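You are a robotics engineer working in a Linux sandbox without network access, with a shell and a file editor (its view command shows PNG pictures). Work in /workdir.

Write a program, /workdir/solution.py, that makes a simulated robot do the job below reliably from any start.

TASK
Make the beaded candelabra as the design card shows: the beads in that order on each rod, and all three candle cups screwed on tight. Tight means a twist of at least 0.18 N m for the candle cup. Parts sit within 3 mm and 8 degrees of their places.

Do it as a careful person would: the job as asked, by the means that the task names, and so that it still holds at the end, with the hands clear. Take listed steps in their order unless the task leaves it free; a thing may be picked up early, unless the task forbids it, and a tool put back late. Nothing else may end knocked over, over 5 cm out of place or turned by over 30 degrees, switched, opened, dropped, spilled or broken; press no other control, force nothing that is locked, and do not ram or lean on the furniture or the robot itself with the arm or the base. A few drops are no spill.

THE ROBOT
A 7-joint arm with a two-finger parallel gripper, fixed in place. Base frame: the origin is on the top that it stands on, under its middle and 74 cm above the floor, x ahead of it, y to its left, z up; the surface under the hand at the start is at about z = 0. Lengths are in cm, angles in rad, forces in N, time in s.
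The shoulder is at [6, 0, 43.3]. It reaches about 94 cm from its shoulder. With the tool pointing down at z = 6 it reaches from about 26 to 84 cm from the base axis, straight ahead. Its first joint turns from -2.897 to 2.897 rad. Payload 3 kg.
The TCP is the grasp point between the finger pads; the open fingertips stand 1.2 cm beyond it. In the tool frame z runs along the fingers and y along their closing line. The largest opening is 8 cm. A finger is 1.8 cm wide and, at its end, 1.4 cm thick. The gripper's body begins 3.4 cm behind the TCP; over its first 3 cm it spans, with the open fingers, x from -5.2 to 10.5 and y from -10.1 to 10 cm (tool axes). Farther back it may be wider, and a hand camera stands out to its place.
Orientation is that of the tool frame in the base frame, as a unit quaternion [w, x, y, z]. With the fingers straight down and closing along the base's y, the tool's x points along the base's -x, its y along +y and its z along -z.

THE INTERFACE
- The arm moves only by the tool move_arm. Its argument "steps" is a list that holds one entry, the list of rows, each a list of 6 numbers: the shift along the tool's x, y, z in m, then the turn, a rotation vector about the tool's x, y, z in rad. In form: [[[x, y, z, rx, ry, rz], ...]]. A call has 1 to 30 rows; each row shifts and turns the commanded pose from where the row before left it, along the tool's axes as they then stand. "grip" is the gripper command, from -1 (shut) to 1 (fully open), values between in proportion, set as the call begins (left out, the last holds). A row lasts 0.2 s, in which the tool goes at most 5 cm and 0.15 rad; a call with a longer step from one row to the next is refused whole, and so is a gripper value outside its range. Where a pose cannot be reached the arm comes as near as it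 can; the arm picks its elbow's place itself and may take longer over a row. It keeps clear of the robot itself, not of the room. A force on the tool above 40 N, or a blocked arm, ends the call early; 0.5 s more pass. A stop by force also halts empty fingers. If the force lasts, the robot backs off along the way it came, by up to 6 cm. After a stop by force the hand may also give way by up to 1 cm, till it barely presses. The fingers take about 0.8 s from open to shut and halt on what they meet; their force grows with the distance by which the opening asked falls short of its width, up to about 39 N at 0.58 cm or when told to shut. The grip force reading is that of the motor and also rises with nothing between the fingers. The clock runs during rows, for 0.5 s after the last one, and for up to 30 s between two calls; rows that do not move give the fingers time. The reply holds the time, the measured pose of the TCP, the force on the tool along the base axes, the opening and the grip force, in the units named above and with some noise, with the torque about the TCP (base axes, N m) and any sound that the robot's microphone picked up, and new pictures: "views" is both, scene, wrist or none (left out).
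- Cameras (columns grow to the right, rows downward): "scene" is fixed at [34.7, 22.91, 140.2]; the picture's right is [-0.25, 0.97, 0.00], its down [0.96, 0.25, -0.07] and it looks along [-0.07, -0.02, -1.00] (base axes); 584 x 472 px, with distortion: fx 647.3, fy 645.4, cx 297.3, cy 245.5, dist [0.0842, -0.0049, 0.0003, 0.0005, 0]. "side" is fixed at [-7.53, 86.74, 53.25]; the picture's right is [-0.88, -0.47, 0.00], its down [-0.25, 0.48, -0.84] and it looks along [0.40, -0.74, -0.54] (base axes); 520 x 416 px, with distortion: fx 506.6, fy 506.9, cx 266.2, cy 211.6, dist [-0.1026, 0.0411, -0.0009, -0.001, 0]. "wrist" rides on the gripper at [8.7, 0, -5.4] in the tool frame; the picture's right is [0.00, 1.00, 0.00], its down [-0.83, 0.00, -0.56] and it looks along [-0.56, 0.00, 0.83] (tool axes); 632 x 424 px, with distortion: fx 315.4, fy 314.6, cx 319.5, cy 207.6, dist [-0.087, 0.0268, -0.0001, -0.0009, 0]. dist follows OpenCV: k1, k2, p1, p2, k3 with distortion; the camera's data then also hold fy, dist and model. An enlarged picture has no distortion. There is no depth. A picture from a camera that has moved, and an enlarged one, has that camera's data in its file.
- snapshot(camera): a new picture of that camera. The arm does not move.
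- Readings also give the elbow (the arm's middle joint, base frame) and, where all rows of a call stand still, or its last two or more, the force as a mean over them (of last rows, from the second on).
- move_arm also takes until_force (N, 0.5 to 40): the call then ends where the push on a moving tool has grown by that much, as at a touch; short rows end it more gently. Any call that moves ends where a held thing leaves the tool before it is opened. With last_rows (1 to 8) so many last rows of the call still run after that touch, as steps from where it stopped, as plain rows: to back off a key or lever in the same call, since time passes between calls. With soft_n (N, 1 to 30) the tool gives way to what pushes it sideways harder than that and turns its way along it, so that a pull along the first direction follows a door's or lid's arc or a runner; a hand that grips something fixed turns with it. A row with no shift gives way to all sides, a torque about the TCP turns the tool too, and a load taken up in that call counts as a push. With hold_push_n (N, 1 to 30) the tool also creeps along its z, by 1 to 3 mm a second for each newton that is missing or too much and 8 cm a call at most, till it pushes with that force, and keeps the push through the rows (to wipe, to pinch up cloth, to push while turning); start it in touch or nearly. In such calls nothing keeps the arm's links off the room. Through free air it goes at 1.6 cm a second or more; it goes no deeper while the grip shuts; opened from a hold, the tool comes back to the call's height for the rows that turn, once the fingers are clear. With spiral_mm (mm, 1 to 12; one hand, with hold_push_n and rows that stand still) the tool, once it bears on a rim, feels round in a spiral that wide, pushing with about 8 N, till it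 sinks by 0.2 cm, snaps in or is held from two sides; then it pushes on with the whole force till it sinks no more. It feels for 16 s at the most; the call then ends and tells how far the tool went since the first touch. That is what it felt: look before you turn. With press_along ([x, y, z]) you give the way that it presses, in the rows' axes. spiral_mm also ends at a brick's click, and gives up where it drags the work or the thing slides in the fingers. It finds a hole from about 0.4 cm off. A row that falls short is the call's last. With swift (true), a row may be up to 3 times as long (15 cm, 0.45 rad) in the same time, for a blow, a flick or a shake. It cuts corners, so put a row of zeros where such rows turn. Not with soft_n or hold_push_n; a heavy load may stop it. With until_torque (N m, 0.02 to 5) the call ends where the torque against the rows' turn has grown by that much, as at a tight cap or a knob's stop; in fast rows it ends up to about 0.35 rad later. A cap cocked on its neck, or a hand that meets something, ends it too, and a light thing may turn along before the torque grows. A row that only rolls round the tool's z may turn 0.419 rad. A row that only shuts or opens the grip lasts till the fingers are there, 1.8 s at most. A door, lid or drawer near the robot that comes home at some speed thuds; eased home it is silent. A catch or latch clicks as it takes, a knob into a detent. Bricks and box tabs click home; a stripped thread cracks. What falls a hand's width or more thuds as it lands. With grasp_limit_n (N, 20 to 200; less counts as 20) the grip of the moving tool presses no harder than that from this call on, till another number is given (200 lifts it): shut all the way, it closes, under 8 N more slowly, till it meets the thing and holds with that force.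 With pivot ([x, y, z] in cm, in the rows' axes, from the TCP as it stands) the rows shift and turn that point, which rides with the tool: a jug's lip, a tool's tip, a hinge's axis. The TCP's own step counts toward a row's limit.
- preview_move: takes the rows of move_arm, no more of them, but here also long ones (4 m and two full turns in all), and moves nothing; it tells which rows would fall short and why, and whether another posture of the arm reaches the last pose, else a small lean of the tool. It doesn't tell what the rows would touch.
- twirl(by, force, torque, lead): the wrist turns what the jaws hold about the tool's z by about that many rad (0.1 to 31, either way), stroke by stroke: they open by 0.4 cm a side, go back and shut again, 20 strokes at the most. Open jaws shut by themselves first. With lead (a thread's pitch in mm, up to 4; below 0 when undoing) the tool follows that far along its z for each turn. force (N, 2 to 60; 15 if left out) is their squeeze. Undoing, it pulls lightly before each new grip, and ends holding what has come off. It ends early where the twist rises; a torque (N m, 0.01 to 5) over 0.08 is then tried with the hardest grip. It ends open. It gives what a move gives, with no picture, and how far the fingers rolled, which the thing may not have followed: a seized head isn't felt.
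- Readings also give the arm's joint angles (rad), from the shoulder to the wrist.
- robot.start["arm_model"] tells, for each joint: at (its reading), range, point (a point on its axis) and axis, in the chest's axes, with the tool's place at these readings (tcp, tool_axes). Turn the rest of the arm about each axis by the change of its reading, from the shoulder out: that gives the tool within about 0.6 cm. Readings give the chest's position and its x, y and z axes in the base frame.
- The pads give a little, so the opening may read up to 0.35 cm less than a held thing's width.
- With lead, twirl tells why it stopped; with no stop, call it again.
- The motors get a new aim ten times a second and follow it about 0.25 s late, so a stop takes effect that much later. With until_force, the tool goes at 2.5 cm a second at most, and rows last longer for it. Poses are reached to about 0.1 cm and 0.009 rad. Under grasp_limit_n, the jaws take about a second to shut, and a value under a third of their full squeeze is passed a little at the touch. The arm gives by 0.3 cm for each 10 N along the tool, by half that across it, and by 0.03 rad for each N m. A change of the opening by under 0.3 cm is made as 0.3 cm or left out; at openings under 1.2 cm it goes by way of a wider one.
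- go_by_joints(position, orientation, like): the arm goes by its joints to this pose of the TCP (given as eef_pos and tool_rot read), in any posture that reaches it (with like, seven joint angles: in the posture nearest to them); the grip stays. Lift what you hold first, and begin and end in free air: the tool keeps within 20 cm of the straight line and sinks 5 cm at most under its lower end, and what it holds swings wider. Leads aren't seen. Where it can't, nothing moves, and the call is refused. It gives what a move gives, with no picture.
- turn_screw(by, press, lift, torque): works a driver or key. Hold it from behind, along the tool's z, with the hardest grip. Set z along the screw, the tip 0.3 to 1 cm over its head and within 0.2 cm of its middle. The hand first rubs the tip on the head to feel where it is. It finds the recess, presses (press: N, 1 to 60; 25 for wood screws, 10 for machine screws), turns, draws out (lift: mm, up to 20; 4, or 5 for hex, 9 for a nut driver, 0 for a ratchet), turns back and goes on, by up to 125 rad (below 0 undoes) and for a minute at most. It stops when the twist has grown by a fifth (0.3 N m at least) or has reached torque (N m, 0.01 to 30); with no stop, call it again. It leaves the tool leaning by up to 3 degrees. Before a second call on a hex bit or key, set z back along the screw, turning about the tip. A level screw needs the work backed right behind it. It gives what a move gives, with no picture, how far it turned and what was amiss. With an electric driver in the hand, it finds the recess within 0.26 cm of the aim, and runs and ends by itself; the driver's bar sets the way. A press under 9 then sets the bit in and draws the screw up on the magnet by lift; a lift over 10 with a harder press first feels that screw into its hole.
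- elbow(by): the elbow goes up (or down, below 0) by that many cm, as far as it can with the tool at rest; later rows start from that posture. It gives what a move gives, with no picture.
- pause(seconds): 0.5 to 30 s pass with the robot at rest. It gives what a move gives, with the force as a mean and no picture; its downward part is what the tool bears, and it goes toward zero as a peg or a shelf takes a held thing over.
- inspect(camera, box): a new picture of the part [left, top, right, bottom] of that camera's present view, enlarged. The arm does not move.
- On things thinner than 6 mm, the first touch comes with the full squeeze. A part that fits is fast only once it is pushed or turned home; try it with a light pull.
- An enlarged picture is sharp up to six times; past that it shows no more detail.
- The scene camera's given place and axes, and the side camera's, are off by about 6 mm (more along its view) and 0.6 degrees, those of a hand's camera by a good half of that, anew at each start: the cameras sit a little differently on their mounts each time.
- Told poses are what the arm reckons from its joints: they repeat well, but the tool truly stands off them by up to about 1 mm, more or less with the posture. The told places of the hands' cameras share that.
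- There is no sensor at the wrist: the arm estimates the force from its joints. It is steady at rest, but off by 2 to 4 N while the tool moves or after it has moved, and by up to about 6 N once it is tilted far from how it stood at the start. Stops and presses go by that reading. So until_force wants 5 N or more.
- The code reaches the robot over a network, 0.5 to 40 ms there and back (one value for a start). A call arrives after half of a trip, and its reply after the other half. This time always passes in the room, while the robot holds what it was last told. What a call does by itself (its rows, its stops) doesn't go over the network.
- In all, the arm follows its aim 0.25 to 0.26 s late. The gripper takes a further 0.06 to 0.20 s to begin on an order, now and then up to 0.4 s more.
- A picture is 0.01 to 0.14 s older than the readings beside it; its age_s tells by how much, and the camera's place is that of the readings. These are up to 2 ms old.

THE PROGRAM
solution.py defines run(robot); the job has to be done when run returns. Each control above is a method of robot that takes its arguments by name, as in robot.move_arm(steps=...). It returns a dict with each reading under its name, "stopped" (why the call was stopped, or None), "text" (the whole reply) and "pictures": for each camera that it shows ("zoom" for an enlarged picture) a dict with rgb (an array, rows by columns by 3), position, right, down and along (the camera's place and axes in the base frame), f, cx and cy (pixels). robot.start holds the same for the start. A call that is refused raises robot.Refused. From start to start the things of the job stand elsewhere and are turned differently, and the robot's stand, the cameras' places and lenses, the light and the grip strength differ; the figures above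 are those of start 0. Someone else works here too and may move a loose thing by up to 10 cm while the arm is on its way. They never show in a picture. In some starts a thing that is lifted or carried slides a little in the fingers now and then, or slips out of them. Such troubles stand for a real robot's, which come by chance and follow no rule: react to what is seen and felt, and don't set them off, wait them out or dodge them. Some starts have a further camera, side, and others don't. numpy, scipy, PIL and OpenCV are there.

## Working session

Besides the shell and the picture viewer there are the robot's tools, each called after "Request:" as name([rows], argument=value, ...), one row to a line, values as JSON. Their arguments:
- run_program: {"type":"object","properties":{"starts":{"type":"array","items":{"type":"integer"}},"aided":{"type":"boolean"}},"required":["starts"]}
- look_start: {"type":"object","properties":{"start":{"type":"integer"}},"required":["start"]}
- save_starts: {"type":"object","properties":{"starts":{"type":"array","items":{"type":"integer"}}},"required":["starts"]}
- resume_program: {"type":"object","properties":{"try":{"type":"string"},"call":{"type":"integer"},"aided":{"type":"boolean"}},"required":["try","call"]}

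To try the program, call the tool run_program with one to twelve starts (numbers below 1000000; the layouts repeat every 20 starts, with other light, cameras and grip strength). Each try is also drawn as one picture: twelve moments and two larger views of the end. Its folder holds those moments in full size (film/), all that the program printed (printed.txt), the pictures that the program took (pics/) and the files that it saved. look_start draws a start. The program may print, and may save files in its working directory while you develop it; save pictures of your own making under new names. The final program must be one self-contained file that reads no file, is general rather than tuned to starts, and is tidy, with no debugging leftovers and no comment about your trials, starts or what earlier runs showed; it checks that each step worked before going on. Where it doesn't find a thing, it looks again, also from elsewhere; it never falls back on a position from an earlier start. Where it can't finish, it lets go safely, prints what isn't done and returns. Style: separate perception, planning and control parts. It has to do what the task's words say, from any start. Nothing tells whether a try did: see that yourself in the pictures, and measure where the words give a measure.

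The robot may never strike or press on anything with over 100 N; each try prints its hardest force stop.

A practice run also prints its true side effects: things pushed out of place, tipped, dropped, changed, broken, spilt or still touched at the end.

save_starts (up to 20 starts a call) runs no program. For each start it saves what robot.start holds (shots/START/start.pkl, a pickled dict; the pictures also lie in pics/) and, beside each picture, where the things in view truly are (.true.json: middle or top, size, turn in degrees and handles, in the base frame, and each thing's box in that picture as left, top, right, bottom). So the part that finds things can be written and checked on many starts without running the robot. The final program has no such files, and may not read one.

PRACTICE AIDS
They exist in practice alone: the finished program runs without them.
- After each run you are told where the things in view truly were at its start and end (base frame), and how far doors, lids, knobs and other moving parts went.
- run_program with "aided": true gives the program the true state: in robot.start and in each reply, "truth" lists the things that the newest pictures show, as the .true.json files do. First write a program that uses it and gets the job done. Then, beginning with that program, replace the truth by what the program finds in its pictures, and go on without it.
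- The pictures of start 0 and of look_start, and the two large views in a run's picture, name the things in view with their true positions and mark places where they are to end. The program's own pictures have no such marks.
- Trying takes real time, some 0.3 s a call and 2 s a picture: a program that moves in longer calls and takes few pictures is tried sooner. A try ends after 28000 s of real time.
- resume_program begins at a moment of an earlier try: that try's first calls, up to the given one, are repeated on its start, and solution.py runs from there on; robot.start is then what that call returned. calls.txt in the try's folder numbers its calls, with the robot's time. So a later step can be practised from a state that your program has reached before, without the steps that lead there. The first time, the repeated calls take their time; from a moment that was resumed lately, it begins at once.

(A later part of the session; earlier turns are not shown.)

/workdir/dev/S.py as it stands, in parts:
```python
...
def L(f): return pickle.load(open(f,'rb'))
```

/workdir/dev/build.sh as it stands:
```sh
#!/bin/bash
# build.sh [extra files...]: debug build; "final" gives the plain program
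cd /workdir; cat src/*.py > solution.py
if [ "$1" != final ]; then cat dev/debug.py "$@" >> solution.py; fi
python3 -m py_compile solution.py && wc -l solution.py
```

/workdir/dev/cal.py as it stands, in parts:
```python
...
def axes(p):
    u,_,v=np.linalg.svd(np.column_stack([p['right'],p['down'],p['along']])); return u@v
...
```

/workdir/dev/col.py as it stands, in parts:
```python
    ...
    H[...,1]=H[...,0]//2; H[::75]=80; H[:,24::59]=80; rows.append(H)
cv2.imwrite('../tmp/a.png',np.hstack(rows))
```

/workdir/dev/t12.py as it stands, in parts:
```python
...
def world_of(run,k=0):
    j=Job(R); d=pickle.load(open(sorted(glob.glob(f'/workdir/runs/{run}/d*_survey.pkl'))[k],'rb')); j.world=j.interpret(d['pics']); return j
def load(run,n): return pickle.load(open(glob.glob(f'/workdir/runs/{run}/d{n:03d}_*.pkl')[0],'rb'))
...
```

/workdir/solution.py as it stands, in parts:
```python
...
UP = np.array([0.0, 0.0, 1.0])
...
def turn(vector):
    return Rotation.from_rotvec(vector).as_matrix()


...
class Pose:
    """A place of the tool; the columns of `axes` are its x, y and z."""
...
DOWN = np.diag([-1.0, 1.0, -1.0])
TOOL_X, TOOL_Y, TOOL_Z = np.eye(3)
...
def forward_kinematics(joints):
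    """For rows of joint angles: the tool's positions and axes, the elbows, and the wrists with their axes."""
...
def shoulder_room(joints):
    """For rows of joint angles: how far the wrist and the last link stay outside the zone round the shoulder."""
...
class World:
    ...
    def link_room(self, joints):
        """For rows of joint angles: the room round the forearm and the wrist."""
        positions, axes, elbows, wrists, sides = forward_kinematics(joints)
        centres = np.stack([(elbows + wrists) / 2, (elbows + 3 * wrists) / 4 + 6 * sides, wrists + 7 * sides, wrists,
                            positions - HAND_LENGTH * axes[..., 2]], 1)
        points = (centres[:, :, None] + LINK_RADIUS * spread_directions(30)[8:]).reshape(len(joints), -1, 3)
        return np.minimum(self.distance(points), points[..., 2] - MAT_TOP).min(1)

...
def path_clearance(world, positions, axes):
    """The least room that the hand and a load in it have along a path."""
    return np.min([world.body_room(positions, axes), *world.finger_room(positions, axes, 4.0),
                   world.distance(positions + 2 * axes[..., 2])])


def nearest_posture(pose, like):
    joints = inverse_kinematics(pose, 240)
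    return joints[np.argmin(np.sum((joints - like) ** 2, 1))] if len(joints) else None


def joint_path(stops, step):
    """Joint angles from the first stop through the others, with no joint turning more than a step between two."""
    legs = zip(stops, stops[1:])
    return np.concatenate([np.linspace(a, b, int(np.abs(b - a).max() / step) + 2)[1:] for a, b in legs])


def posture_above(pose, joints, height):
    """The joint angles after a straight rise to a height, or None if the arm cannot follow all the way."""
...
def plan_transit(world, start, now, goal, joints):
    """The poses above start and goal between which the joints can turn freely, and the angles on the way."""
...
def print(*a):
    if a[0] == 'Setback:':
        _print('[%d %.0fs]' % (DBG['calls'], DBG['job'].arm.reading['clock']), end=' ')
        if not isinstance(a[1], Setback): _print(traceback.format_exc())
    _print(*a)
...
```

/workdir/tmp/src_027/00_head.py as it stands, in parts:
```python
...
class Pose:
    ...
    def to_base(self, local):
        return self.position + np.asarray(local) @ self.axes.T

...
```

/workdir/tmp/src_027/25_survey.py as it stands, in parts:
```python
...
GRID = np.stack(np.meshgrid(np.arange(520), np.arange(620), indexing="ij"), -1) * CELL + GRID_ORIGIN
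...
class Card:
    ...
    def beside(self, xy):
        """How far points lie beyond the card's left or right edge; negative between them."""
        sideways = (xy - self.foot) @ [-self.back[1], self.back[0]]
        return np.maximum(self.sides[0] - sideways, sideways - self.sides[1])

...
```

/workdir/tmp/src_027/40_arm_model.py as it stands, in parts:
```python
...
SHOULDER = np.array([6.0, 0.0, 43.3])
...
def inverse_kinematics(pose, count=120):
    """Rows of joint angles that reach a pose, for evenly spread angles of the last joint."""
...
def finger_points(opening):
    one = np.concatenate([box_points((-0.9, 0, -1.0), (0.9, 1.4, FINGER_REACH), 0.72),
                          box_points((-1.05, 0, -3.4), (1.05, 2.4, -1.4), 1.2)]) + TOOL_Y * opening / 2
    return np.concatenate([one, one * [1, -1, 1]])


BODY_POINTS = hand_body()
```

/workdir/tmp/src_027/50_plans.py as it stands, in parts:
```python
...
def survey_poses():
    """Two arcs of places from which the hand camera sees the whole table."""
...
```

```bash
cd /workdir/dev && cat > t15.py <<'E'
from t12 import *
def rep(run,k,n,q0,gp,yaw,pitch,qg,rods=None):
    j=world_of(run,k); w=j.world
    if rods: rods(j.rods)
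    d=load(run,n); start=Pose(*d['pose']); now=nearest_posture(start,np.array(q0)); print('start',start.position,now)
    g=Pose(np.array(gp),turn(UP*np.radians(yaw))@DOWN@turn(TOOL_Y*np.radians(pitch)))
    print('pitch',np.degrees(np.arcsin(g.axes[2,0])))
    first,last,stops=plan_transit(w,start,now,g,np.array(qg)); print(first.position,last.position,stops)
    q1=posture_above(start,now,first.position[2]); print('first',q1)
    path=joint_path([q1,*stops],0.8); print(np.hstack([path,forward_kinematics(path)[0]]))
    print(vars(w.card))
    for rise in (0,3,6,10,14,18):
        h=w.transit_height+rise; a,b=posture_above(start,now,h),posture_above(g,np.array(qg),h)
        if a is None or b is None: print(rise,a,b); continue
        path=joint_path([a,b],.1); P,A=forward_kinematics(path)[:2]
        print(rise,a,b,'clear %.1f link %.1f sh %.1f'%(path_clearance(w,P,A),w.link_room(path).min(),shoulder_room(path).min()))
    return j
rep('027_start36',0,14,[-0.7,0.4,0.2,2.2,0.1,0.6,0.8],[33.6,4.5,19],-37,11,[-0.1,-0.1,0.3,3.,0.4,0.4,0.4])
E
python3 t15.py; grep -n "go_by_joints\|def swing" -n ../runs/027_start36/solution.py
```

```text
1387:    def swing(self, goal, stops):
1393:                self.reading = self.robot.go_by_joints(Traceback (most recent call last):
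  File "/workdir/dev/t15.py", line 18, in <module>
    rep('027_start36',0,14,[-0.7,0.4,0.2,2.2,0.1,0.6,0.8],[33.6,4.5,19],-37,11,[-0.1,-0.1,0.3,3.,0.4,0.4,0.4])
    ~~~^^^^^^^^^^^^^^^^^^^^^^^^^^^^^^^^^^^^^^^^^^^^^^^^^^^^^^^^^^^^^^^^^^^^^^^^^^^^^^^^^^^^^^^^^^^^^^^^^^^^^^^
  File "/workdir/dev/t15.py", line 3, in rep
    j=world_of(run,k); w=j.world
  File "/workdir/dev/t12.py", line 8, in world_of
    j=Job(R); d=pickle.load(open(sorted(glob.glob(f'/workdir/runs/{run}/d*_survey.pkl'))[k],'rb')); j.world=j.interpret(d['pics']); return j
                                                                                                            ~~~~~~~~~~~^^^^^^^^^^^
  File "/workdir/solution.py", line 1980, in g
    if after: after(r, *a, **k)
              ~~~~~^^^^^^^^^^^^
  File "/workdir/solution.py", line 2021, in _int
    say('base', r.base.centre, '%.1f' % np.degrees(r.base.yaw), 'sc %.2f' % r.base.score, 'mount', j.camera.mount, ' '.join('%s(%.0f,%.0f)%.2f' % (p.kind, *p.centre[:2], p.score) for p in r.parts), '%.1fs' % DBG['dt'])
    ~~~^^^^^^^^^^^^^^^^^^^^^^^^^^^^^^^^^^^^^^^^^^^^^^^^^^^^^^^^^^^^^^^^^^^^^^^^^^^^^^^^^^^^^^^^^^^^^^^^^^^^^^^^^^^^^^^^^^^^^^^^^^^^^^^^^^^^^^^^^^^^^^^^^^^^^^^^^^^^^^^^^^^^^^^^^^^^^^^^^^^^^^^^^^^^^^^^^^^^^^^^^^^^^^^^^^^
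  File "/workdir/solution.py", line 1974, in say
    j = DBG['job']; print('[%d %.0fs]' % (DBG['calls'], j.arm.reading['clock']), *a)
                                                        ~~~~~~~~~~~~~^^^^^^^^^
KeyError: 'clock'
```

View /workdir/runs/027_start36/film.png

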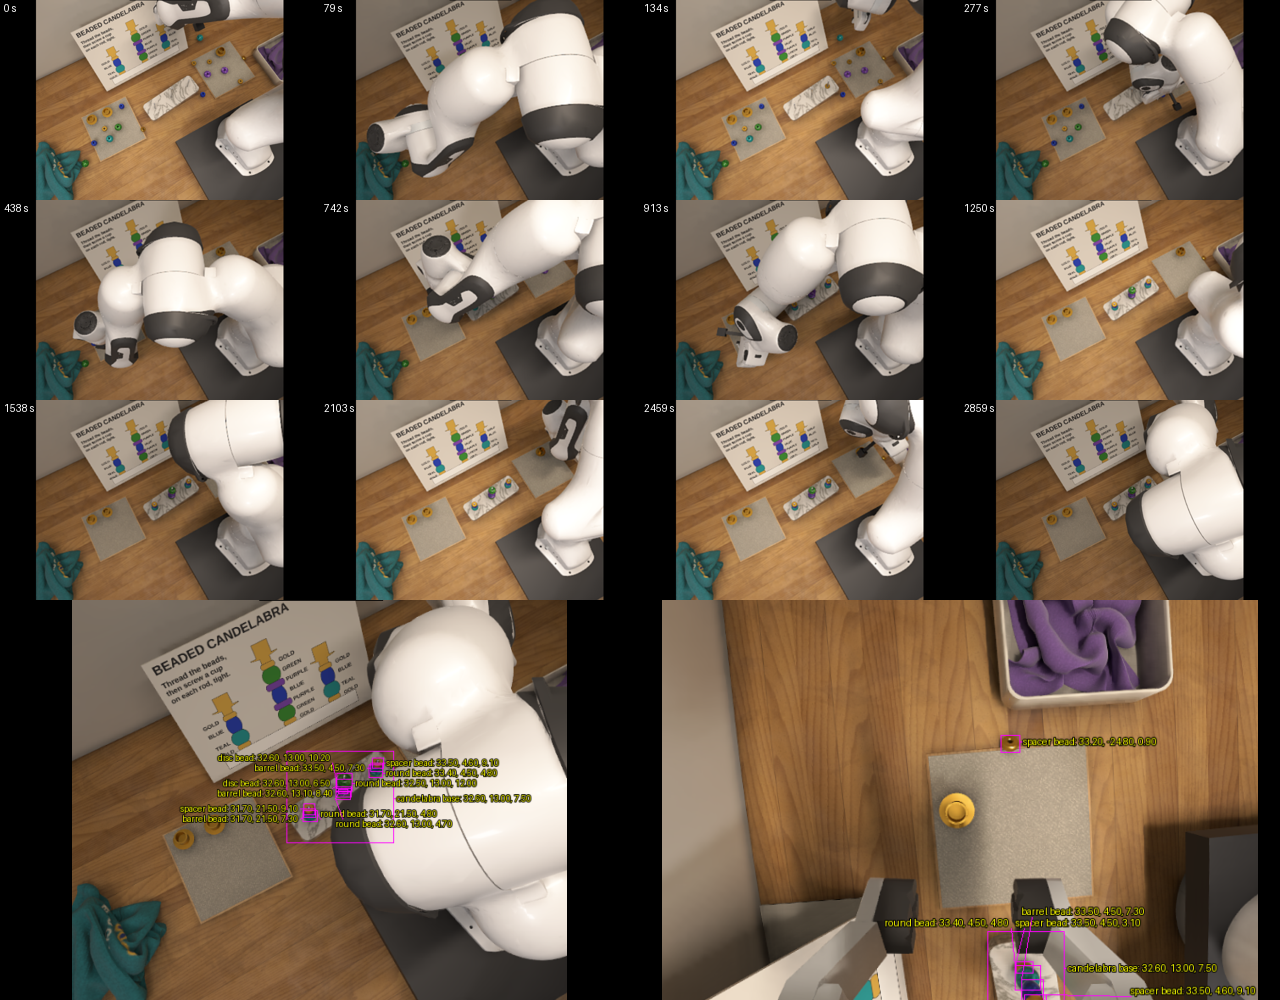

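```bash
cd /workdir && bash dev/build.sh final && cd dev && python3 t15.py; cd ..; sed -n '313,372p' runs/027_start36/printed.txt | cut -c1-220
```

```text
1966 solution.py
start [ 52.28 -23.6   19.03] [-0.71  0.38  0.21  2.25  0.09  0.63  0.81]
pitch 11.0
[ 52.28 -23.6   22.1 ] [33.6  4.5 22.1] [array([-0.42,  0.02,  0.26,  2.17,  0.25,  0.64,  0.63]), array([-0.12, -0.27,  0.29,  3.  ,  0.4 ,  0.58,  0.45])]
first [-0.72  0.31  0.22  2.25  0.1   0.7   0.81]
[[-0.42  0.02  0.26  2.17  0.25  0.64  0.63 65.09 -8.37 42.19]
 [-0.27 -0.13  0.28  2.59  0.33  0.61  0.54 51.27  1.26 31.  ]
 [-0.12 -0.27  0.29  3.    0.4   0.58  0.45 33.6   4.5  22.1 ]]
{'foot': array([49.41, 14.87]), 'back': array([1.  , 0.01]), 'slope': np.float64(1.7133928819722186), 'sides': (np.float64(-20.754429126727675), np.float64(20.74840639754548)), 'top': 26}
0 [-0.71  0.38  0.21  2.25  0.09  0.63  0.81] [-0.1  -0.13  0.28  2.99  0.42  0.44  0.42] clear 1.6 link 1.7 sh 6.3
3 [-0.72  0.31  0.22  2.25  0.1   0.7   0.81] [-0.12 -0.27  0.29  3.    0.4   0.58  0.45] clear 2.1 link 2.4 sh 6.2
6 [-0.73  0.25  0.23  2.25  0.11  0.77  0.81] [-0.12 -0.4   0.28  2.99  0.38  0.71  0.47] clear 2.9 link 2.8 sh 6.6
10 [-0.74  0.17  0.23  2.23  0.12  0.86  0.81] [-0.12 -0.55  0.26  2.96  0.35  0.88  0.5 ] clear 4.0 link 4.0 sh 7.6
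14 [-0.73  0.1   0.22  2.2   0.13  0.96  0.81] [-0.12 -0.66  0.24  2.92  0.31  1.04  0.52] clear 4.0 link 4.0 sh 9.2
18 [-0.63  0.04  0.12  2.16  0.14  1.05  0.81] [-0.08 -0.73  0.16  2.86  0.25  1.17  0.57] clear 4.0 link 4.0 sh 11.4
[827 977s] plan_set_down [28.13 35.34  3.03] yaw -120 pitch -20 roll 0 cost 2.3 q [ 0.8  0.2  0.2  2.4 -0.1  0.8 -3.1] 0.1s
[834 991s] creep True left [0.02 0.01 0.  ] of 0.00 F [-1.0, 0.7, 3.6] tilt 0.004
[915 1054s] base [32.65 12.89] 95.6 sc 0.74 mount [-0.02  0.28  0.43  0.    0.    0.  ] cup(41,-17)0.96 green(28,36)0.95 gold(33,-25)0.93 cup(41,40)0.91 cup(41,47)0.84 9.8s
[915 1054s] plan_look [34.68 13.63 20.1 ] yaw -160 pitch -15 roll 0 cost 0.8 q [ 0.8 -0.  -0.3  2.8  0.   0.6 -3.1] 0.1s
[923 1071s] d111 fit green n1 c [32.64 12.2  12.04] d [-0.01 -0.68 -0.01] ax [-0.1   0.12  0.99] sc -0.06 0.1s
[923 1071s] ==== fetch green middle
[923 1071s] onward [1.  1.  1.1 1.3 2.4 1.3 1.  1.  1. ]
[924 1074s] plan_grasp [28.28 35.55  2.39] yaw 55 pitch 10 roll 0 cost 0.7 q [ 0.9  0.2  0.1  2.5 -0.   0.6  0.1] 0.0s
[933 1083s] d112 fit green n1 c [28.22 35.39  2.08] d [-0.03 -0.11  0.03] ax [-0.03 -0.01  1.  ] sc 1.86 0.5s
[933 1083s] plan_grasp [28.25 35.45  2.4 ] yaw 60 pitch 10 roll 0 cost 0.5 q [ 1.1  0.2 -0.1  2.5  0.   0.6 -0. ] 0.0s
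[934 1084s] plan_grasp [28.26 35.44  2.4 ] yaw 55 pitch 10 roll 0 cost 0.5 q [ 0.9  0.2  0.1  2.5 -0.   0.6  0.1] 0.0s
[938 1091s] d113 fit green n2 c [28.21 35.39  2.09] d [-0.01 -0.01  0.04] ax [-0.    0.01  1.  ] sc 1.85 0.6s
[938 1091s] plan_grasp [28.25 35.45  2.4 ] yaw 55 pitch 10 roll 0 cost 0.6 q [ 0.9  0.2  0.1  2.5 -0.   0.6  0.1] 0.0s
[941 1096s] creep True left [ 0.08 -0.03  0.02] of 0.00 F [-0.4, 0.8, 1.0] tilt 0.003
[947 1102s] d114 fit green n1 c [28.28 35.29 18.86] d [ 0.02 -0.04  0.05] ax [-0.   -0.02  1.  ] sc 1.69 0.4s
[947 1102s] hold [ 0.03 -0.03  0.3 ] [ 0.19 -0.01 -0.98] was [0.02 0.   0.37] [ 0.18 -0.   -0.98] gap 2.81
[947 1102s] plan_threading [32.72 12.94 14.04] yaw 15 pitch 11 roll -1 cost 1.0 q [ 1.3 -0.3 -1.   2.9 -0.4  0.7  0.5] 0.0s
[947 1102s] plan_threading [32.72 12.94 14.04] yaw 15 pitch 11 roll -1 cost 1.0 q [ 1.3 -0.3 -1.   2.9 -0.4  0.7  0.5] 0.0s
[954 1108s] d115 rod [32.8  12.97 15.1 ] sc 0.41 free 
[957 1110s] d116 rod [32.78 13.05 15.1 ] sc 0.43 free [32.68 13.   15.33]
[959 1110s] d117 fit green n1 c [34.1  11.73 20.27] d [-0.   -0.03  0.05] ax [-0.    0.02  1.  ] sc 1.56 0.3s
[959 1110s] hold [ 0.02 -0.06  0.27] [ 0.19  0.01 -0.98] was [ 0.03 -0.03  0.3 ] [ 0.19 -0.01 -0.98] gap 2.81
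[963 1117s] creep False left [-0.04 -0.03 -1.47] of -2.60 F [-2.2, 0.6, 1.4] tilt 0.004
[968 1121s] d118 fit green n1 c [32.77 13.02 11.74] d [ 0.01  0.01 -0.31] ax [-0.02  0.    1.  ] sc 1.48 0.1s
[968 1121s] ==== fetch gold middle
[968 1121s] onward [1.  1.  1.1 1.5 2.3 1.2 0.9 0.8 0.9]
[969 1123s] plan_grasp [ 33.25 -25.19   1.53] yaw -90 pitch -20 roll 0 cost 12.5 q [ 0.7  0.3 -1.3  2.9 -0.  -0.1  1.1] 0.3s
[977 1133s] d119 fit gold n1 c [ 33.24 -25.01   0.85] d [-0.01 -0.01  0.4 ] ax [-0.   -0.56  0.83] sc 1.93 0.4s
[977 1133s] plan_grasp [ 33.24 -25.21   1.87] yaw -90 pitch -20 roll -0 cost 19.0 q [ 0.7  0.3 -1.3  2.9 -0.  -0.1  1.1] 0.3s
[977 1133s] plan_slide [ 32.49 -25.34   3.62] yaw 86 pitch 19 roll 23 cost 9.0 q [-0.4  0.1 -0.2  2.7 -0.8  0.7 -1.4] 0.8s
[987 1165s] creep True left [0.04 0.04 0.02] of 0.00 F [0.5, 0.9, 0.7] tilt 0.002
[991 1174s] SLID True worth 17.0 [ 33.24 -24.98   0.89] -> [ 38.75 -27.35   0.45]
[992 1175s] plan_grasp [ 38.75 -27.35   1.3 ] yaw -120 pitch 0 roll 0 cost 3.6 q [-0.7  0.2  0.   2.6 -0.   0.3  1.4] 0.2s
[1001 1184s] d120 fit gold n1 c [ 38.33 -27.77   0.71] d [-0.42 -0.42  0.26] ax [-0.93  0.05  0.37] sc 0.07 0.5s
[1001 1184s] Setback: the gold part is not where it was
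[1077 1239s] base [32.64 12.89] 95.6 sc 0.74 mount [-0.02  0.27  0.43  0.    0.    0.  ] cup(41,-17)0.95 gold(33,-25)0.93 cup(41,40)0.91 cup(41,47)0.85 10.3s
[1077 1239s] ==== fetch gold middle
[1077 1239s] onward [1.  1.  1.1 1.3 2.4 1.3 1.1 1.  1. ]
[1078 1250s] plan_grasp [ 33.25 -25.19   1.53] yaw -90 pitch -20 roll 0 cost 12.2 q [-0.1  0.3 -0.3  2.5  2.3 -0.3 -1.1] 0.4s
[1086 1258s] d122 fit gold n1 c [ 33.28 -25.03   0.85] d [ 0.03 -0.03  0.4 ] ax [-0.   -0.56  0.83] sc 1.92 0.5s
[1086 1258s] plan_grasp [ 33.28 -25.23   1.87] yaw -90 pitch -20 roll -0 cost 18.8 q [-0.1  0.3 -0.3  2.5  2.3 -0.3 -1.1] 0.3s
[1086 1258s] plan_slide [ 32.52 -25.36   3.62] yaw 86 pitch 19 roll 23 cost 9.0 q [-0.4  0.1 -0.2  2.7 -0.8  0.7 -1.4] 1.1s
[1096 1284s] creep True left [0.03 0.04 0.02] of 0.00 F [1.0, 1.3, 2.0] tilt 0.003
[1100 1294s] SLID True worth 16.8 [ 33.28 -25.     0.89] -> [ 38.79 -27.28   0.45]
[1101 1295s] plan_grasp [ 38.69 -27.66   1.38] yaw 75 pitch 10 roll 0 cost 5.1 q [-0.4  0.2 -0.3  2.7 -0.4  0.3 -1.6] 0.2s
[1107 1299s] d123 fit gold n1 c [ 38.03 -26.21   0.44] d [-0.76  1.07 -0.01] ax [-0.99  0.04  0.11] sc 0.14 0.5s
[1107 1299s] Setback: the gold part is not where it was
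[1184 1355s] base [32.66 12.9 ] 95.6 sc 0.74 mount [-0.02  0.27  0.42  0.    0.    0.  ] cup(41,-17)0.95 gold(33,-25)0.93 cup(41,40)0.91 cup(41,47)0.85 10.6s
[1184 1355s] ==== fetch gold middle
[1184 1355s] onward [1.  1.  1.1 1.3 2.4 1.3 1.1 1.  1. ]
[1185 1366s] plan_grasp [ 33.25 -25.19   1.53] yaw -90 pitch -20 roll 0 cost 12.2 q [-0.1  0.3 -0.3  2.5  2.3 -0.3 -1.1] 0.4s
[1193 1374s] d125 fit gold n1 c [ 33.25 -25.03   0.89] d [-0.   -0.03  0.44] ax [-0.01 -0.56  0.83] sc 1.94 0.5s
[1193 1374s] plan_grasp [ 33.24 -25.25   1.88] yaw -91 pitch -20 roll -0 cost 18.8 q [-0.1  0.3 -0.3  2.5  2.3 -0.3 -1.1] 0.3s
[1193 1374s] plan_slide [ 32.49 -25.39   3.62] yaw 86 pitch 19 roll 23 cost 8.8 q [-0.4  0.1 -0.2  2.7 -0.8  0.7 -1.4] 0.7s
[1203 1397s] creep True left [0.02 0.04 0.04] of 0.00 F [0.3, 1.9, 2.0] tilt 0.003
[1207 1406s] SLID True worth 16.8 [ 33.25 -25.03   0.89] -> [ 38.72 -27.15   0.45]
[1208 1407s] plan_grasp [ 38.72 -27.15   1.3 ] yaw -115 pitch 0 roll 0 cost 7.4 q [-0.7  0.2 -0.   2.6  0.   0.3  1.3] 0.4s
[1217 1416s] d126 fit gold n1 c [ 38.11 -26.21  -0.01] d [-0.61  0.94 -0.46] ax [-0.95  0.07  0.29] sc 0.18 0.5s
[1217 1416s] Setback: the gold part is not where it was
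[1293 1472s] base [32.65 12.9 ] 95.6 sc 0.74 mount [-0.03  0.28  0.43  0.    0.    0.  ] cup(41,-17)0.96 gold(33,-25)0.93 cup(41,40)0.91 cup(41,47)0.85 10.6s
```

```bash
cd /workdir && sed -n '296,326p' runs/027_start31/printed.txt | cut -c1-230; echo ....; sed -n '405,420p' runs/027_start31/printed.txt | cut -c1-200;  echo ==== 33; sed -n '194,232p' runs/027_start33/printed.txt | cut -c1-220
```

```text
[776 885s] plan_grasp [36.25 32.    3.7 ] yaw -60 pitch 10 roll 0 cost 1.0 q [0.6 0.2 0.2 2.6 0.4 0.3 1.5] 0.0s
[783 890s] d107 fit cup n1 c [36.01 31.89  3.32] d [-0.24 -0.11  0.22] ax [0.   0.01 1.  ] sc 3.08 0.5s
[783 890s] plan_grasp [36.03 31.85  3.71] yaw -60 pitch 10 roll 0 cost 0.9 q [0.6 0.2 0.2 2.6 0.4 0.3 1.5] 0.0s
[784 891s] plan_grasp [36.03 31.85  3.71] yaw -60 pitch 10 roll 0 cost 0.9 q [0.6 0.2 0.2 2.6 0.4 0.3 1.5] 0.0s
[788 897s] d108 fit cup n2 c [36.   31.87  3.19] d [-0.03  0.02  0.08] ax [-0.01  0.01  1.  ] sc 3.06 0.5s
[788 897s] plan_grasp [36.02 31.84  3.72] yaw -60 pitch 10 roll 0 cost 1.0 q [0.6 0.2 0.2 2.6 0.4 0.3 1.5] 0.0s
[791 902s] creep True left [-0.03 -0.04 -0.02] of 0.00 F [0.8, 0.7, 1.3] tilt 0.003
[797 908s] d109 fit cup n1 c [35.92 31.86 18.52] d [0.02 0.05 0.04] ax [-0.01  0.01  1.  ] sc 2.62 0.2s
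[797 908s] hold [-0.07  0.02  0.61] [ 0.19 -0.01 -0.98] was [-0.08  0.    0.57] [ 0.17 -0.   -0.98] gap 2.52
[797 908s] plan_threading [36.3   4.65 12.41] yaw -75 pitch 11 roll -0 cost 1.1 q [-0.7 -0.1  1.   2.9  0.8  0.4  0.8] 0.0s
[797 908s] plan_threading [36.3   4.65 12.41] yaw -75 pitch 11 roll -0 cost 1.1 q [-0.7 -0.1  1.   2.9  0.8  0.4  0.8] 0.0s
[805 916s] d110 rod [36.43  4.61 10.4 ] sc 0.55 free 
[808 920s] d111 rod [36.43  4.61 10.4 ] sc 0.48 free [36.43  4.61 10.41]
[810 920s] d112 fit cup n1 c [35.26  3.26 15.28] d [-0.02  0.01  0.05] ax [0. 0. 1.] sc 2.55 0.3s
[810 920s] hold [-0.07  0.01  0.58] [ 0.19 -0.   -0.98] was [-0.07  0.02  0.61] [ 0.19 -0.01 -0.98] gap 2.52
[814 927s] creep False left [-0.    0.02 -0.58] of -0.90 F [0.3, 1.7, -3.2] tilt 0.003
[816 928s] !! move_arm [36.53, 4.47, 12.62] [0.4, 2.0, -1.5] 3.54 ['stopped in row 1: the force on the tool passed its limit at 86 N (the readings are from after the stop); the commanded pose is now the measured one']
[819 933s] plan_turning [36.43  4.61 12.94] yaw -80 pitch 0 roll 0 cost 1.4 q [-0.7 -0.1  0.9  3.   0.4  0.2  1.3] 0.1s
[823 935s] d113 fit cup n1 c [36.59  4.51 12.19] d [ 0.16 -0.1   0.  ] ax [-0.    0.01  1.  ] sc 3.15 0.1s
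[826 940s] creep True left [-0.03 -0.05 -0.03] of 0.00 F [2.8, 1.1, 0.4] tilt 0.014
[830 947s] stroke 1.5 False False [36.41  4.6  12.99] [ 0.2  0.2 -0.   3.   0.2 -0.   2. ] F ([-0.9, 0.5, 1.2], -0.04, 19.0, '')
[832 950s] plan_turning [36.59  4.51 12.93] yaw -80 pitch 0 roll 0 cost 1.4 q [-0.7 -0.1  1.   3.   0.4  0.2  1.3] 0.1s
[842 964s] d114 fit cup n1 c [36.14  5.07 12.04] d [-0.44  0.57 -0.14] ax [-0.08 -0.29  0.95] sc -0.05 0.1s
[842 964s] Setback: the cup is not to be seen on the first outer rod
[918 1021s] base [36.81 17.97] 92.5 sc 0.54 mount [ 0.1  -0.03  0.44  0.    0.   -0.  ] cup(40,-18)0.95 cup(41,48)0.85 cup(60,32)0.13 9.0s
[918 1021s] plan_look [37.19  9.47 20.1 ] yaw -160 pitch 0 roll 0 cost 0.9 q [ 0.4 -0.1 -0.1  3.  -0.   0.3 -3.2] 0.0s
[926 1036s] d116 fit cup n1 c [37.43  9.56 12.19] d [0.25 0.08 0.02] ax [0.02 0.01 1.  ] sc 3.30 0.1s
[927 1038s] plan_turning [37.19  9.47 12.93] yaw 100 pitch 0 roll 0 cost 0.2 q [ 0.4 -0.  -0.1  3.  -0.   0.2 -1.4] 0.0s
[935 1045s] d117 fit cup n1 c [37.35  9.55 12.17] d [ 0.17  0.08 -0.01] ax [ 0.   -0.02  1.  ] sc 3.27 0.1s
[938 1050s] creep True left [ 0.04 -0.02 -0.02] of 0.00 F [1.9, 1.4, 2.0] tilt 0.005
[942 1057s] stroke 2.6 False False [37.42  9.64 12.93] [ 0.4  0.2 -0.   2.9  0.2  0.  -1.1] F ([-0.4, 6.5, 0.0], 0.15, 19.3, '')
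....
[1327 1527s] WRING 0.01 idle 0.13 [ 0.03  0.03 -0.04  0.01 -0.02 -0.02  0.05  0.01 -0.19 -0.02 -0.04 -0.09 -0.03 -0.05 -0.03 -0.11 -0.13 -0.14]
[1328 1529s] stroke 24.3 True False [36.1  26.51 11.15] [ 1.8  0.7 -0.9  2.5  1.4  0.5  1.7] F ([-2.8, 0.3, 1.5], -0.01, 40.3, '')
[1349 1546s] WRING 0.10 idle 0.06 [-0.01  0.03  0.05 -0.04 -0.01  0.13  0.07  0.17  0.05  0.04  0.15  0.17  0.01  0.09  0.05  0.04  0.19  0.06]
[1350 1547s] stroke 25.3 True False [36.1  26.51 11.15] [ 1.8  0.7 -0.9  2.5  1.3  0.5  1.7] F ([0.5, -1.0, 1.6], 0.12, 41.2, '')
[1370 1563s] WRING 0.38 idle 0.01 [-0.06 -0.04 -0.01  0.04  0.05  0.16  0.13  0.04  0.07  0.04  0.02  0.18  0.18  0.24  0.31  0.34  0.6 ]
[1371 1564s] stroke 26.1 True True [36.05 26.51 11.15] [ 1.8  0.7 -0.8  2.5  1.3  0.5  1.6] F ([-1.8, -1.7, 0.9], 0.61, 41.0, '')
[1373 1566s] ==== fetch cup middle
[1373 1566s] onward [0.9 0.9 0.5 0.3 0.4 0.5 1. ]
[1374 1568s] plan_grasp NONE 0.1s
[1374 1568s] plan_look [55.52 30.12 20.1 ] yaw 20 pitch -15 roll 0 cost 1.3 q [ 0.7  0.4 -0.1  2.3 -0.   0.2  0.2] 0.0s
[1382 1578s] d127 fit cup n1 c [60.06 32.75  2.27] d [ 0.06  1.   -0.03] ax [ 0.27 -0.9  -0.35] sc 0.10 0.5s
[1382 1578s] Setback: the cup part is not where it was
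[1459 1638s] base [36.55 17.94] 93.7 sc 0.55 mount [ 0.09 -0.01  0.43  0.    0.   -0.  ] cup(40,-17)0.95 10.8s
[1459 1638s] ==== fetch cup middle
[1459 1638s] onward [1.  1.  0.6 0.3 0.4 0.5 0.8]
[1460 1649s] plan_grasp [ 39.5  -17.25   3.7 ] yaw -100 pitch 0 roll 0 cost 0.4 q [-0.4  0.1 -0.1  2.8  0.   0.3  1.3] 0.0s
==== 33
[522 583s] d071 fit green n1 c [33.69 13.64  4.63] d [-0.    0.05 -0.12] ax [-0.03  0.    1.  ] sc 1.68 0.1s
[522 583s] ==== fetch purple middle
[522 583s] onward [0.6 0.7 0.7 0.5 1.  0.2 0.2 0.3 0.4]
[523 585s] plan_grasp [24.28 -2.78  1.51] yaw -45 pitch 15 roll 0 cost 7.5 q [-1.4  0.4  1.2  2.7  2.6 -0.5 -2. ] 0.6s
[532 594s] d072 fit purple n1 c [24.32 -2.97  0.9 ] d [-0.18  0.03  0.35] ax [0.04 0.21 0.98] sc 1.95 0.6s
[532 594s] plan_grasp NONE 4.1s
[532 594s] plan_slide [24.32 -1.84  3.08] yaw 180 pitch 0 roll -12 cost 5.4 q [-0.7  0.1  0.1  2.9 -2.6 -0.3 -1.1] 1.7s
[546 648s] creep True left [-0.01 -0.07  0.04] of 0.00 F [-0.3, 0.7, 1.4] tilt 0.004
[550 655s] SLID True worth inf [24.32 -2.97  0.9 ] -> [25.5  -0.19  0.55]
[551 656s] plan_grasp [25.57 -0.21  1.4 ] yaw 170 pitch -5 roll 0 cost 3.2 q [ 1.   0.2 -1.2  2.8 -2.6 -0.4 -0.6] 0.2s
[555 659s] d073 fit purple n1 c [26.02 -0.27  0.44] d [ 0.52 -0.07 -0.11] ax [-0.7   0.57  0.42] sc 0.01 0.5s
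[555 659s] Setback: the purple part is not where it was
[557 660s] !! move_arm [27.04, -0.42, 24.81] [-0.3, -0.1, -0.6] 4.0 ['out of reach, approached as far as the arm can: row 2 (row 2: joint 5, 6 at its end (1 is at the shoulder); short by 2.6 cm and 0.0 rad)']
[633 720s] base [33.51 13.55] 90.0 sc 0.78 mount [-0.2  -0.25 -0.23  0.    0.   -0.  ] gold(45,-23)0.97 purple(24,-3)0.94 cup(32,-2)0.93 cup(42,29)0.92 blue(33,49)0.92 cup(40,38)0.92 purple(34,-17)0.89 green(45,50)0.89 9
[633 720s] ==== fetch purple middle
[633 720s] onward [0.6 0.6 0.4 0.4 1.4 0.4 0.5 0.5 0.6]
[634 731s] plan_grasp [24.28 -3.03  1.51] yaw -45 pitch 15 roll 0 cost 7.5 q [-1.3  0.4  1.2  2.7  2.7 -0.5 -2.1] 0.7s
[643 741s] d075 fit purple n1 c [24.55 -3.17  0.88] d [0.05 0.08 0.33] ax [0.03 0.22 0.98] sc 1.95 0.5s
[643 741s] plan_grasp [24.3  -3.19  1.98] yaw 44 pitch 20 roll -8 cost 10.0 q [ 0.4  0.2 -0.1  2.8  2.6 -0.5 -3. ] 0.8s
[643 741s] plan_slide [23.86 -3.16  2.98] yaw 180 pitch -10 roll 0 cost 5.8 q [-1.1  0.3  1.1  2.8  2.6 -0.5  0.5] 1.5s
[653 787s] creep False left [-0.03  0.01  0.08] of 0.00 F [0.0, -0.6, 1.4] tilt 0.006
[654 787s] !! move_arm [24.74, -1.21, 2.51] [-0.2, -0.6, 0.3] 0.0 ['stopped in row 11: the force on the tool passed its limit at 40 N (the readings are from after the stop); the commanded pose is now the measured one']
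[657 794s] SLID True worth 8.0 [24.55 -3.16  0.91] -> [25.46 -1.22  0.55]
[658 795s] plan_grasp [25.62 -1.07  1.42] yaw 45 pitch -5 roll 0 cost 8.0 q [-0.2  0.  -0.1  2.9 -2.8 -0.2  1.7] 0.5s
[670 810s] d076 fit purple n1 c [24.93 -2.    0.5 ] d [-0.53 -0.77 -0.05] ax [-0.04 -0.03  1.  ] sc 1.89 0.5s
[670 810s] plan_grasp NONE 4.2s
[670 810s] plan_slide [24.92 -3.14  2.51] yaw 180 pitch 0 roll 12 cost 6.9 q [ 0.6  0.1 -0.2  2.9  2.5 -0.3  1. ] 1.4s
[684 864s] creep True left [-0.04  0.1   0.09] of 0.00 F [0.1, -1.4, -0.3] tilt 0.004
[688 870s] !! move_arm [21.87, -3.02, 14.46] [1.8, -0.5, -1.4] 0.01 ["out of reach, approached as far as the arm can: row 4 (row 4: the arm would meet the robot's body; short by 1.8 cm and 0.0 rad)"]
[688 872s] SLID True worth inf [24.92 -2.01  0.55] -> [22.06 -2.04  0.55]
[689 873s] plan_grasp [22.19 -2.1   1.39] yaw 155 pitch -10 roll 0 cost 5.2 q [ 0.7  0.2 -1.   2.8 -2.7 -0.4 -0.3] 0.6s
[690 873s] !! move_arm [21.88, -3.01, 14.45] [1.9, -0.5, -1.3] 4.02 ["out of reach, approached as far as the arm can: row 1 (row 1: the arm would meet the robot's body; short by 2.3 cm and 0.0 rad)"]
[702 889s] d077 fit purple n1 c [21.98 -2.12  0.54] d [-0.08 -0.08 -0.01] ax [ 0.05 -0.04  1.  ] sc 1.98 0.5s
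[702 889s] plan_grasp [22.12 -2.19  1.39] yaw 155 pitch -10 roll 0 cost 5.2 q [ 0.6  0.2 -1.   2.8 -2.7 -0.4 -0.3] 0.5s
[703 891s] plan_grasp [22.12 -2.19  1.39] yaw 155 pitch -10 roll 0 cost 5.2 q [ 0.6  0.2 -1.   2.8 -2.7 -0.4 -0.3] 0.3s
[707 898s] d078 fit purple n2 c [22.01 -2.19  0.65] d [ 0.03 -0.06  0.11] ax [ 0.08 -0.04  1.  ] sc 1.95 0.5s
[707 898s] plan_grasp [22.08 -2.22  1.42] yaw 155 pitch -10 roll 0 cost 5.4 q [ 0.6  0.2 -1.   2.8 -2.7 -0.4 -0.3] 0.3s
[710 903s] creep True left [-0.01  0.05  0.  ] of 0.00 F [0.8, -1.3, 1.1] tilt 0.003
[716 910s] d079 fit purple n1 c [22.14 -2.24 18.23] d [ 0.18 -0.07  0.07] ax [ 0.1  -0.05  0.99] sc 1.54 0.3s
```

```bash
cd /workdir && for s in 23 27 30 32 34 37 38; do echo "=== $s"; grep -n -E '!!|Setback|REFUSED|SLID|NONE|set_down' runs/027_start$s/printed.txt | grep -v 'heard: thud' | cut -c1-200 | head -22; done
```

```text
=== 23
89:[283 328s] Setback: the gold part is not where it was
90:[285 329s] !! move_arm [27.38, -18.8, 25.53] [-1.5, 0.4, -0.1] 3.2 ['out of reach, approached as far as the arm can: row 2 (row 2: joint 5, 6 at its end (1 is at the shoulder); short by 1.9 cm and 
292:[830 952s] SLID True worth 21.6 [ 22.18 -35.92   0.98] -> [ 16.67 -33.61   0.45]
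295:[840 964s] Setback: the gold part is not where it was
301:[924 1039s] plan_grasp NONE 2.0s
304:[935 1071s] SLID True worth inf [ 20.82 -35.47   0.92] -> [ 16.77 -31.48   0.45]
307:[945 1084s] Setback: the gold part is not where it was
313:[1030 1161s] plan_grasp NONE 1.9s
316:[1036 1182s] !! move_arm [17.2, -32.02, 1.51] [1.3, -3.1, 4.9] 0.0 ['out of reach, approached as far as the arm can: row 21 (row 21: joint 5 at its end (1 is at the shoulder); short by 0.1 cm and 
317:[1039 1190s] SLID True worth inf [ 20.84 -35.45   0.87] -> [ 17.1  -31.81   0.45]
320:[1050 1202s] Setback: the gold part is not where it was
329:[1146 1314s] SLID True worth 12.2 [ 20.17 -35.57   0.46] -> [ 15.9  -31.29   0.45]
357:[1215 1391s] !! move_arm [38.23, -21.75, 7.67] [-0.7, 0.2, -1.1] 1.32 ['stopped in row 2: the held thing left the tool; the commanded pose is now the measured one']
358:[1215 1393s] Setback: the hand was stopped on its way: stopped in row 2: the held thing left the tool; the commanded pose is now the measured one
359:[1215 1393s] plan_set_down [ 38.   -23.     3.63] yaw 60 pitch -0 roll 0 cost 0.3 q [-0.7  0.1  0.1  2.7  0.   0.3 -1.7] 0.0s
360:[1216 1394s] Setback: the cup part has left the fingers
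=== 27
34:[153 160s] REFUSED go_by_joints it found no way there; nothing moved
36:[158 166s] REFUSED go_by_joints it found no way there; nothing moved
38:[163 175s] !! preview_move None None None ['would fall short: row 2 (row 2: joint 1, 6 at its end (1 is at the shoulder); short by 4.6 cm and 0.0 rad; another posture of the arm reaches the last po
40:[170 186s] REFUSED go_by_joints it found no way there; nothing moved
61:[225 252s] !! preview_move None None None ['would fall short: row 1, 2 (row 1: joint 4 at its end (1 is at the shoulder); short by 1.1 cm and 0.0 rad; another posture of the arm reaches the last po
248:[670 762s] Setback: the purple part is not where it was
295:[858 974s] SLID True worth 8.0 [ 21.69 -17.79   0.45] -> [ 19.12 -18.96   0.45]
297:[860 975s] !! preview_move None None None ['would fall short: row 4, 5, 6 (row 4: joint 4 at its end (1 is at the shoulder); short by 0.2 cm and 0.07 rad; another posture of the arm reaches the la
=== 30
167:[462 545s] !! preview_move None None None ['would fall short: row 2 (row 2: joint 4 at its end (1 is at the shoulder); short by 3.9 cm and 0.0 rad; another posture of the arm reaches the last pose
277:[720 837s] plan_slide NONE 0.0s
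278:[720 837s] SLID False worth 8.8 [ 29.21 -34.87   1.25] -> [ 29.21 -34.87   1.25]
=== 32
148:[417 472s] REFUSED go_by_joints it found no way there; nothing moved
227:[610 697s] REFUSED go_by_joints it found no way there; nothing moved
452:[1469 1714s] !! move_arm [27.08, 19.91, 28.61] [-1.3, 1.7, -1.4] 5.25 ['out of reach, approached as far as the arm can: row 3 (row 3: joint 1, 5, 6 at its end (1 is at the shoulder); short by 1.4 
=== 34
15:[107 111s] !! preview_move None None None ['would fall short: row 2 (row 2: joint 4 at its end (1 is at the shoulder); short by 8.6 cm and 0.0 rad; another posture of the arm reaches the last pose)
150:[430 495s] REFUSED go_by_joints it found no way there; nothing moved
199:[546 626s] plan_grasp NONE 3.0s
276:[726 834s] plan_grasp NONE 1.8s
282:[745 874s] SLID True worth 13.5 [ 22.44 -22.58   0.97] -> [ 18.29 -18.45   0.45]
=== 37
11:[95 89s] !! move_arm [62.07, -4.91, 3.61] [-0.3, 2.8, 1.5] 1.27 ['stopped in row 3: the held thing left the tool; the commanded pose is now the measured one']
12:[96 92s] Setback: the gold part has left the fingers
63:[291 301s] plan_set_down [ 51.68 -15.59   2.81] yaw -120 pitch 52 roll 0 cost 3.2 q [-0.8  0.4  0.2  2.3  1.2  0.9  0.5] 0.1s
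84:[351 377s] plan_grasp NONE 2.1s
87:[360 388s] plan_grasp NONE 2.3s
90:[376 430s] SLID True worth inf [17.38 17.18  1.26] -> [21.7  12.95  1.25]
114:[434 496s] SLID False worth 18.2 [ 69.86 -21.93   0.92] -> [ 69.86 -21.93   0.92]
124:[464 562s] plan_set_down [ 51.86 -15.34   2.36] yaw -120 pitch 47 roll 0 cost 3.2 q [-0.7  0.4  0.2  2.3  1.1  0.9  0.6] 0.1s
180:[611 755s] plan_set_down [ 51.87 -15.16   2.97] yaw 60 pitch -10 roll 0 cost 7.8 q [-0.5  0.3  0.2  2.5  0.3  0.4 -1.7] 5.4s
191:[648 812s] plan_set_down [ 51.54 -15.48   2.76] yaw -135 pitch 53 roll 0 cost 3.5 q [-0.6  0.3  0.1  2.4  1.5  0.9  0.5] 0.1s
=== 38
5:[84 77s] !! preview_move None None None ['would fall short: row 2 (row 2: joint 3 at its end (1 is at the shoulder); short by 10.7 cm and 0.0 rad; another posture of the arm reaches the last pose)']
7:[85 77s] !! preview_move None None None ['would fall short: row 4 (row 4: joint 3 at its end (1 is at the shoulder); short by 10.7 cm and 0.0 rad; another posture of the arm reaches the last pose)']
114:[336 370s] REFUSED go_by_joints it found no way there; nothing moved
154:[428 477s] REFUSED go_by_joints it found no way there; nothing moved
238:[623 692s] Setback: the blue part has turned in the fingers
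239:[623 692s] plan_set_down [ 53.88 -15.23   3.25] yaw -120 pitch 30 roll 0 cost 7.9 q [-0.3  0.3 -0.1  2.3  1.   0.7  0.8] 3.8s
255:[748 827s] plan_set_down [ 53.62 -15.61   2.77] yaw -120 pitch 52 roll 0 cost 3.1 q [-0.5  0.4 -0.   2.3  1.2  1.   0.5] 0.1s
393:[1168 1330s] REFUSED go_by_joints it found no way there; nothing moved
395:[1172 1334s] REFUSED go_by_joints it found no way there; nothing moved
```

```bash
cd /workdir/dev && cat showw.py; cat S.py; cat > t16.py <<'E'
from S import *
out=[]
for l in map(int,sys.argv[1:]):
    w=L(f'../tmp/w{l}.pkl'); o=w['ortho'].copy(); c=w['clutter']
    o[c>=27]=(0.55*o[c>=27]+[110,0,0]).astype(np.uint8)
    m=(c>0)&(c<27); o[m]=(0.6*o[m]+np.outer(np.minimum(c[m],15)/15,[0,0,100])).astype(np.uint8)
    cd=w['card']
    if cd:
        e=np.abs((GRID-cd.foot)@cd.back)<.2; o[e&(cd.beside(GRID)<0)]=(0,255,0)
    r=np.linalg.norm(GRID-SHOULDER[:2],axis=-1); o[np.abs(r-60)<.2]=255
    o=cv2.resize(o[::-1,::-1],None,fx=.5,fy=.5,interpolation=cv2.INTER_AREA); cv2.putText(o,str(l),(5,20),0,.7,(255,255,0),2); out.append(o)
cv2.imwrite('../tmp/a.png',np.vstack([np.hstack(out[i:i+5]) for i in range(0,len(out),5)])[...,::-1])
E
python3 t16.py $(seq 0 19)
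python3 - <<'E'
import sys; sys.path.insert(0,'/workdir/dev')
from S import *
for p in list(survey_poses())[11:15]:
    q=inverse_kinematics(p); q=q[np.argmin(np.abs(q[:,[2,4]]).sum(1))]; l=forward_kinematics(q[None])
    pts=p.to_base(np.concatenate([BODY_POINTS,finger_points(8.)])); print(p.position,q,'max r',np.linalg.norm(pts[:,:2]-SHOULDER[:2],axis=1).max(),'minz',pts[:,2].min(),'wrist r',np.linalg.norm(l.wrists[0,:2]-SHOULDER[:2]))
E
```

```text
from S import *
def pic(s):
    d=L(f'/workdir/tmp/w{s}.pkl'); o=d['ortho'][:,:,::-1].copy(); c=d['clutter']
    h=cv2.applyColorMap((c*9).astype(np.uint8),cv2.COLORMAP_JET); o[c>0]=(0.45*o[c>0]+0.55*h[c>0]).astype(np.uint8)
    for p in d['parts']: cv2.circle(o,tuple(int(v) for v in cells(p.centre)),8,(255,255,255),1)
    if d['card']:
        m=d['card'].covers(GRID)&~d['card'].covers(GRID,-d['card'].top/d['card'].slope)
        cv2.drawContours(o,cv2.findContours(m.astype(np.uint8),0,1)[0],-1,(0,0,255),1)
    o=np.ascontiguousarray(o[80:460,120:600][::-1,::-1]); cv2.putText(o,str(s),(5,20),0,.7,(255,255,255),2); return o
mont([pic(int(s)) for s in sys.argv[1:]],3,float(os.environ.get('SC',1)))
import glob,pickle,time,sys,os
for _f in sorted(glob.glob('/workdir/src/*.py')): exec(compile(open(_f).read(),_f,'exec'))
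np.set_printoptions(precision=3,suppress=True,linewidth=170)
def draw(e,con):
    im=e.view.rgb[:,:,::-1].copy(); p,n,w,_=con
    for (x,y),k in zip(p[0],np.atleast_2d(w)[0]):
        if k>0.002: cv2.circle(im,(int(x*16),int(y*16)),16,(0,0,255),-1,cv2.LINE_AA,4)
    return im
def mont(ims,nc,sc=1,out='/workdir/tmp/a.png'):
    ims=[cv2.resize(i,None,fx=sc,fy=sc,interpolation=cv2.INTER_AREA) for i in ims]
    H=max(i.shape[0] for i in ims); W=max(i.shape[1] for i in ims); M=np.zeros(((len(ims)+nc-1)//nc*H,nc*W,3),np.uint8)
    for k,i in enumerate(ims): M[k//nc*H:k//nc*H+i.shape[0],k%nc*W:k%nc*W+i.shape[1]]=i if i.ndim==3 else i[...,None]
    cv2.imwrite(out,M)
def L(f): return pickle.load(open(f,'rb'))
[ 8.539 29.024 34.656] [ 1.501 -0.549 -0.018  2.799 -0.009  1.136  0.008] max r 39.8577606225167 minz 33.32211279513541 wrist r 25.6047739570171
[ 0.941 28.693 34.656] [ 1.763 -0.549 -0.018  2.799 -0.009  1.136  0.008] max r 39.8577606225167 minz 33.32211279513541 wrist r 25.604773957017102
[-0.865 38.931 34.062] [ 1.769 -0.445 -0.031  2.904 -0.033  0.351 -3.119] max r 49.09701237652362 minz 32.68139904703577 wrist r 24.47521553046615
[12.865 38.931 34.062] [ 1.42  -0.445 -0.031  2.904 -0.033  0.351 -3.119] max r 49.097012376523615 minz 32.681399047035775 wrist r 24.475215530466148
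```

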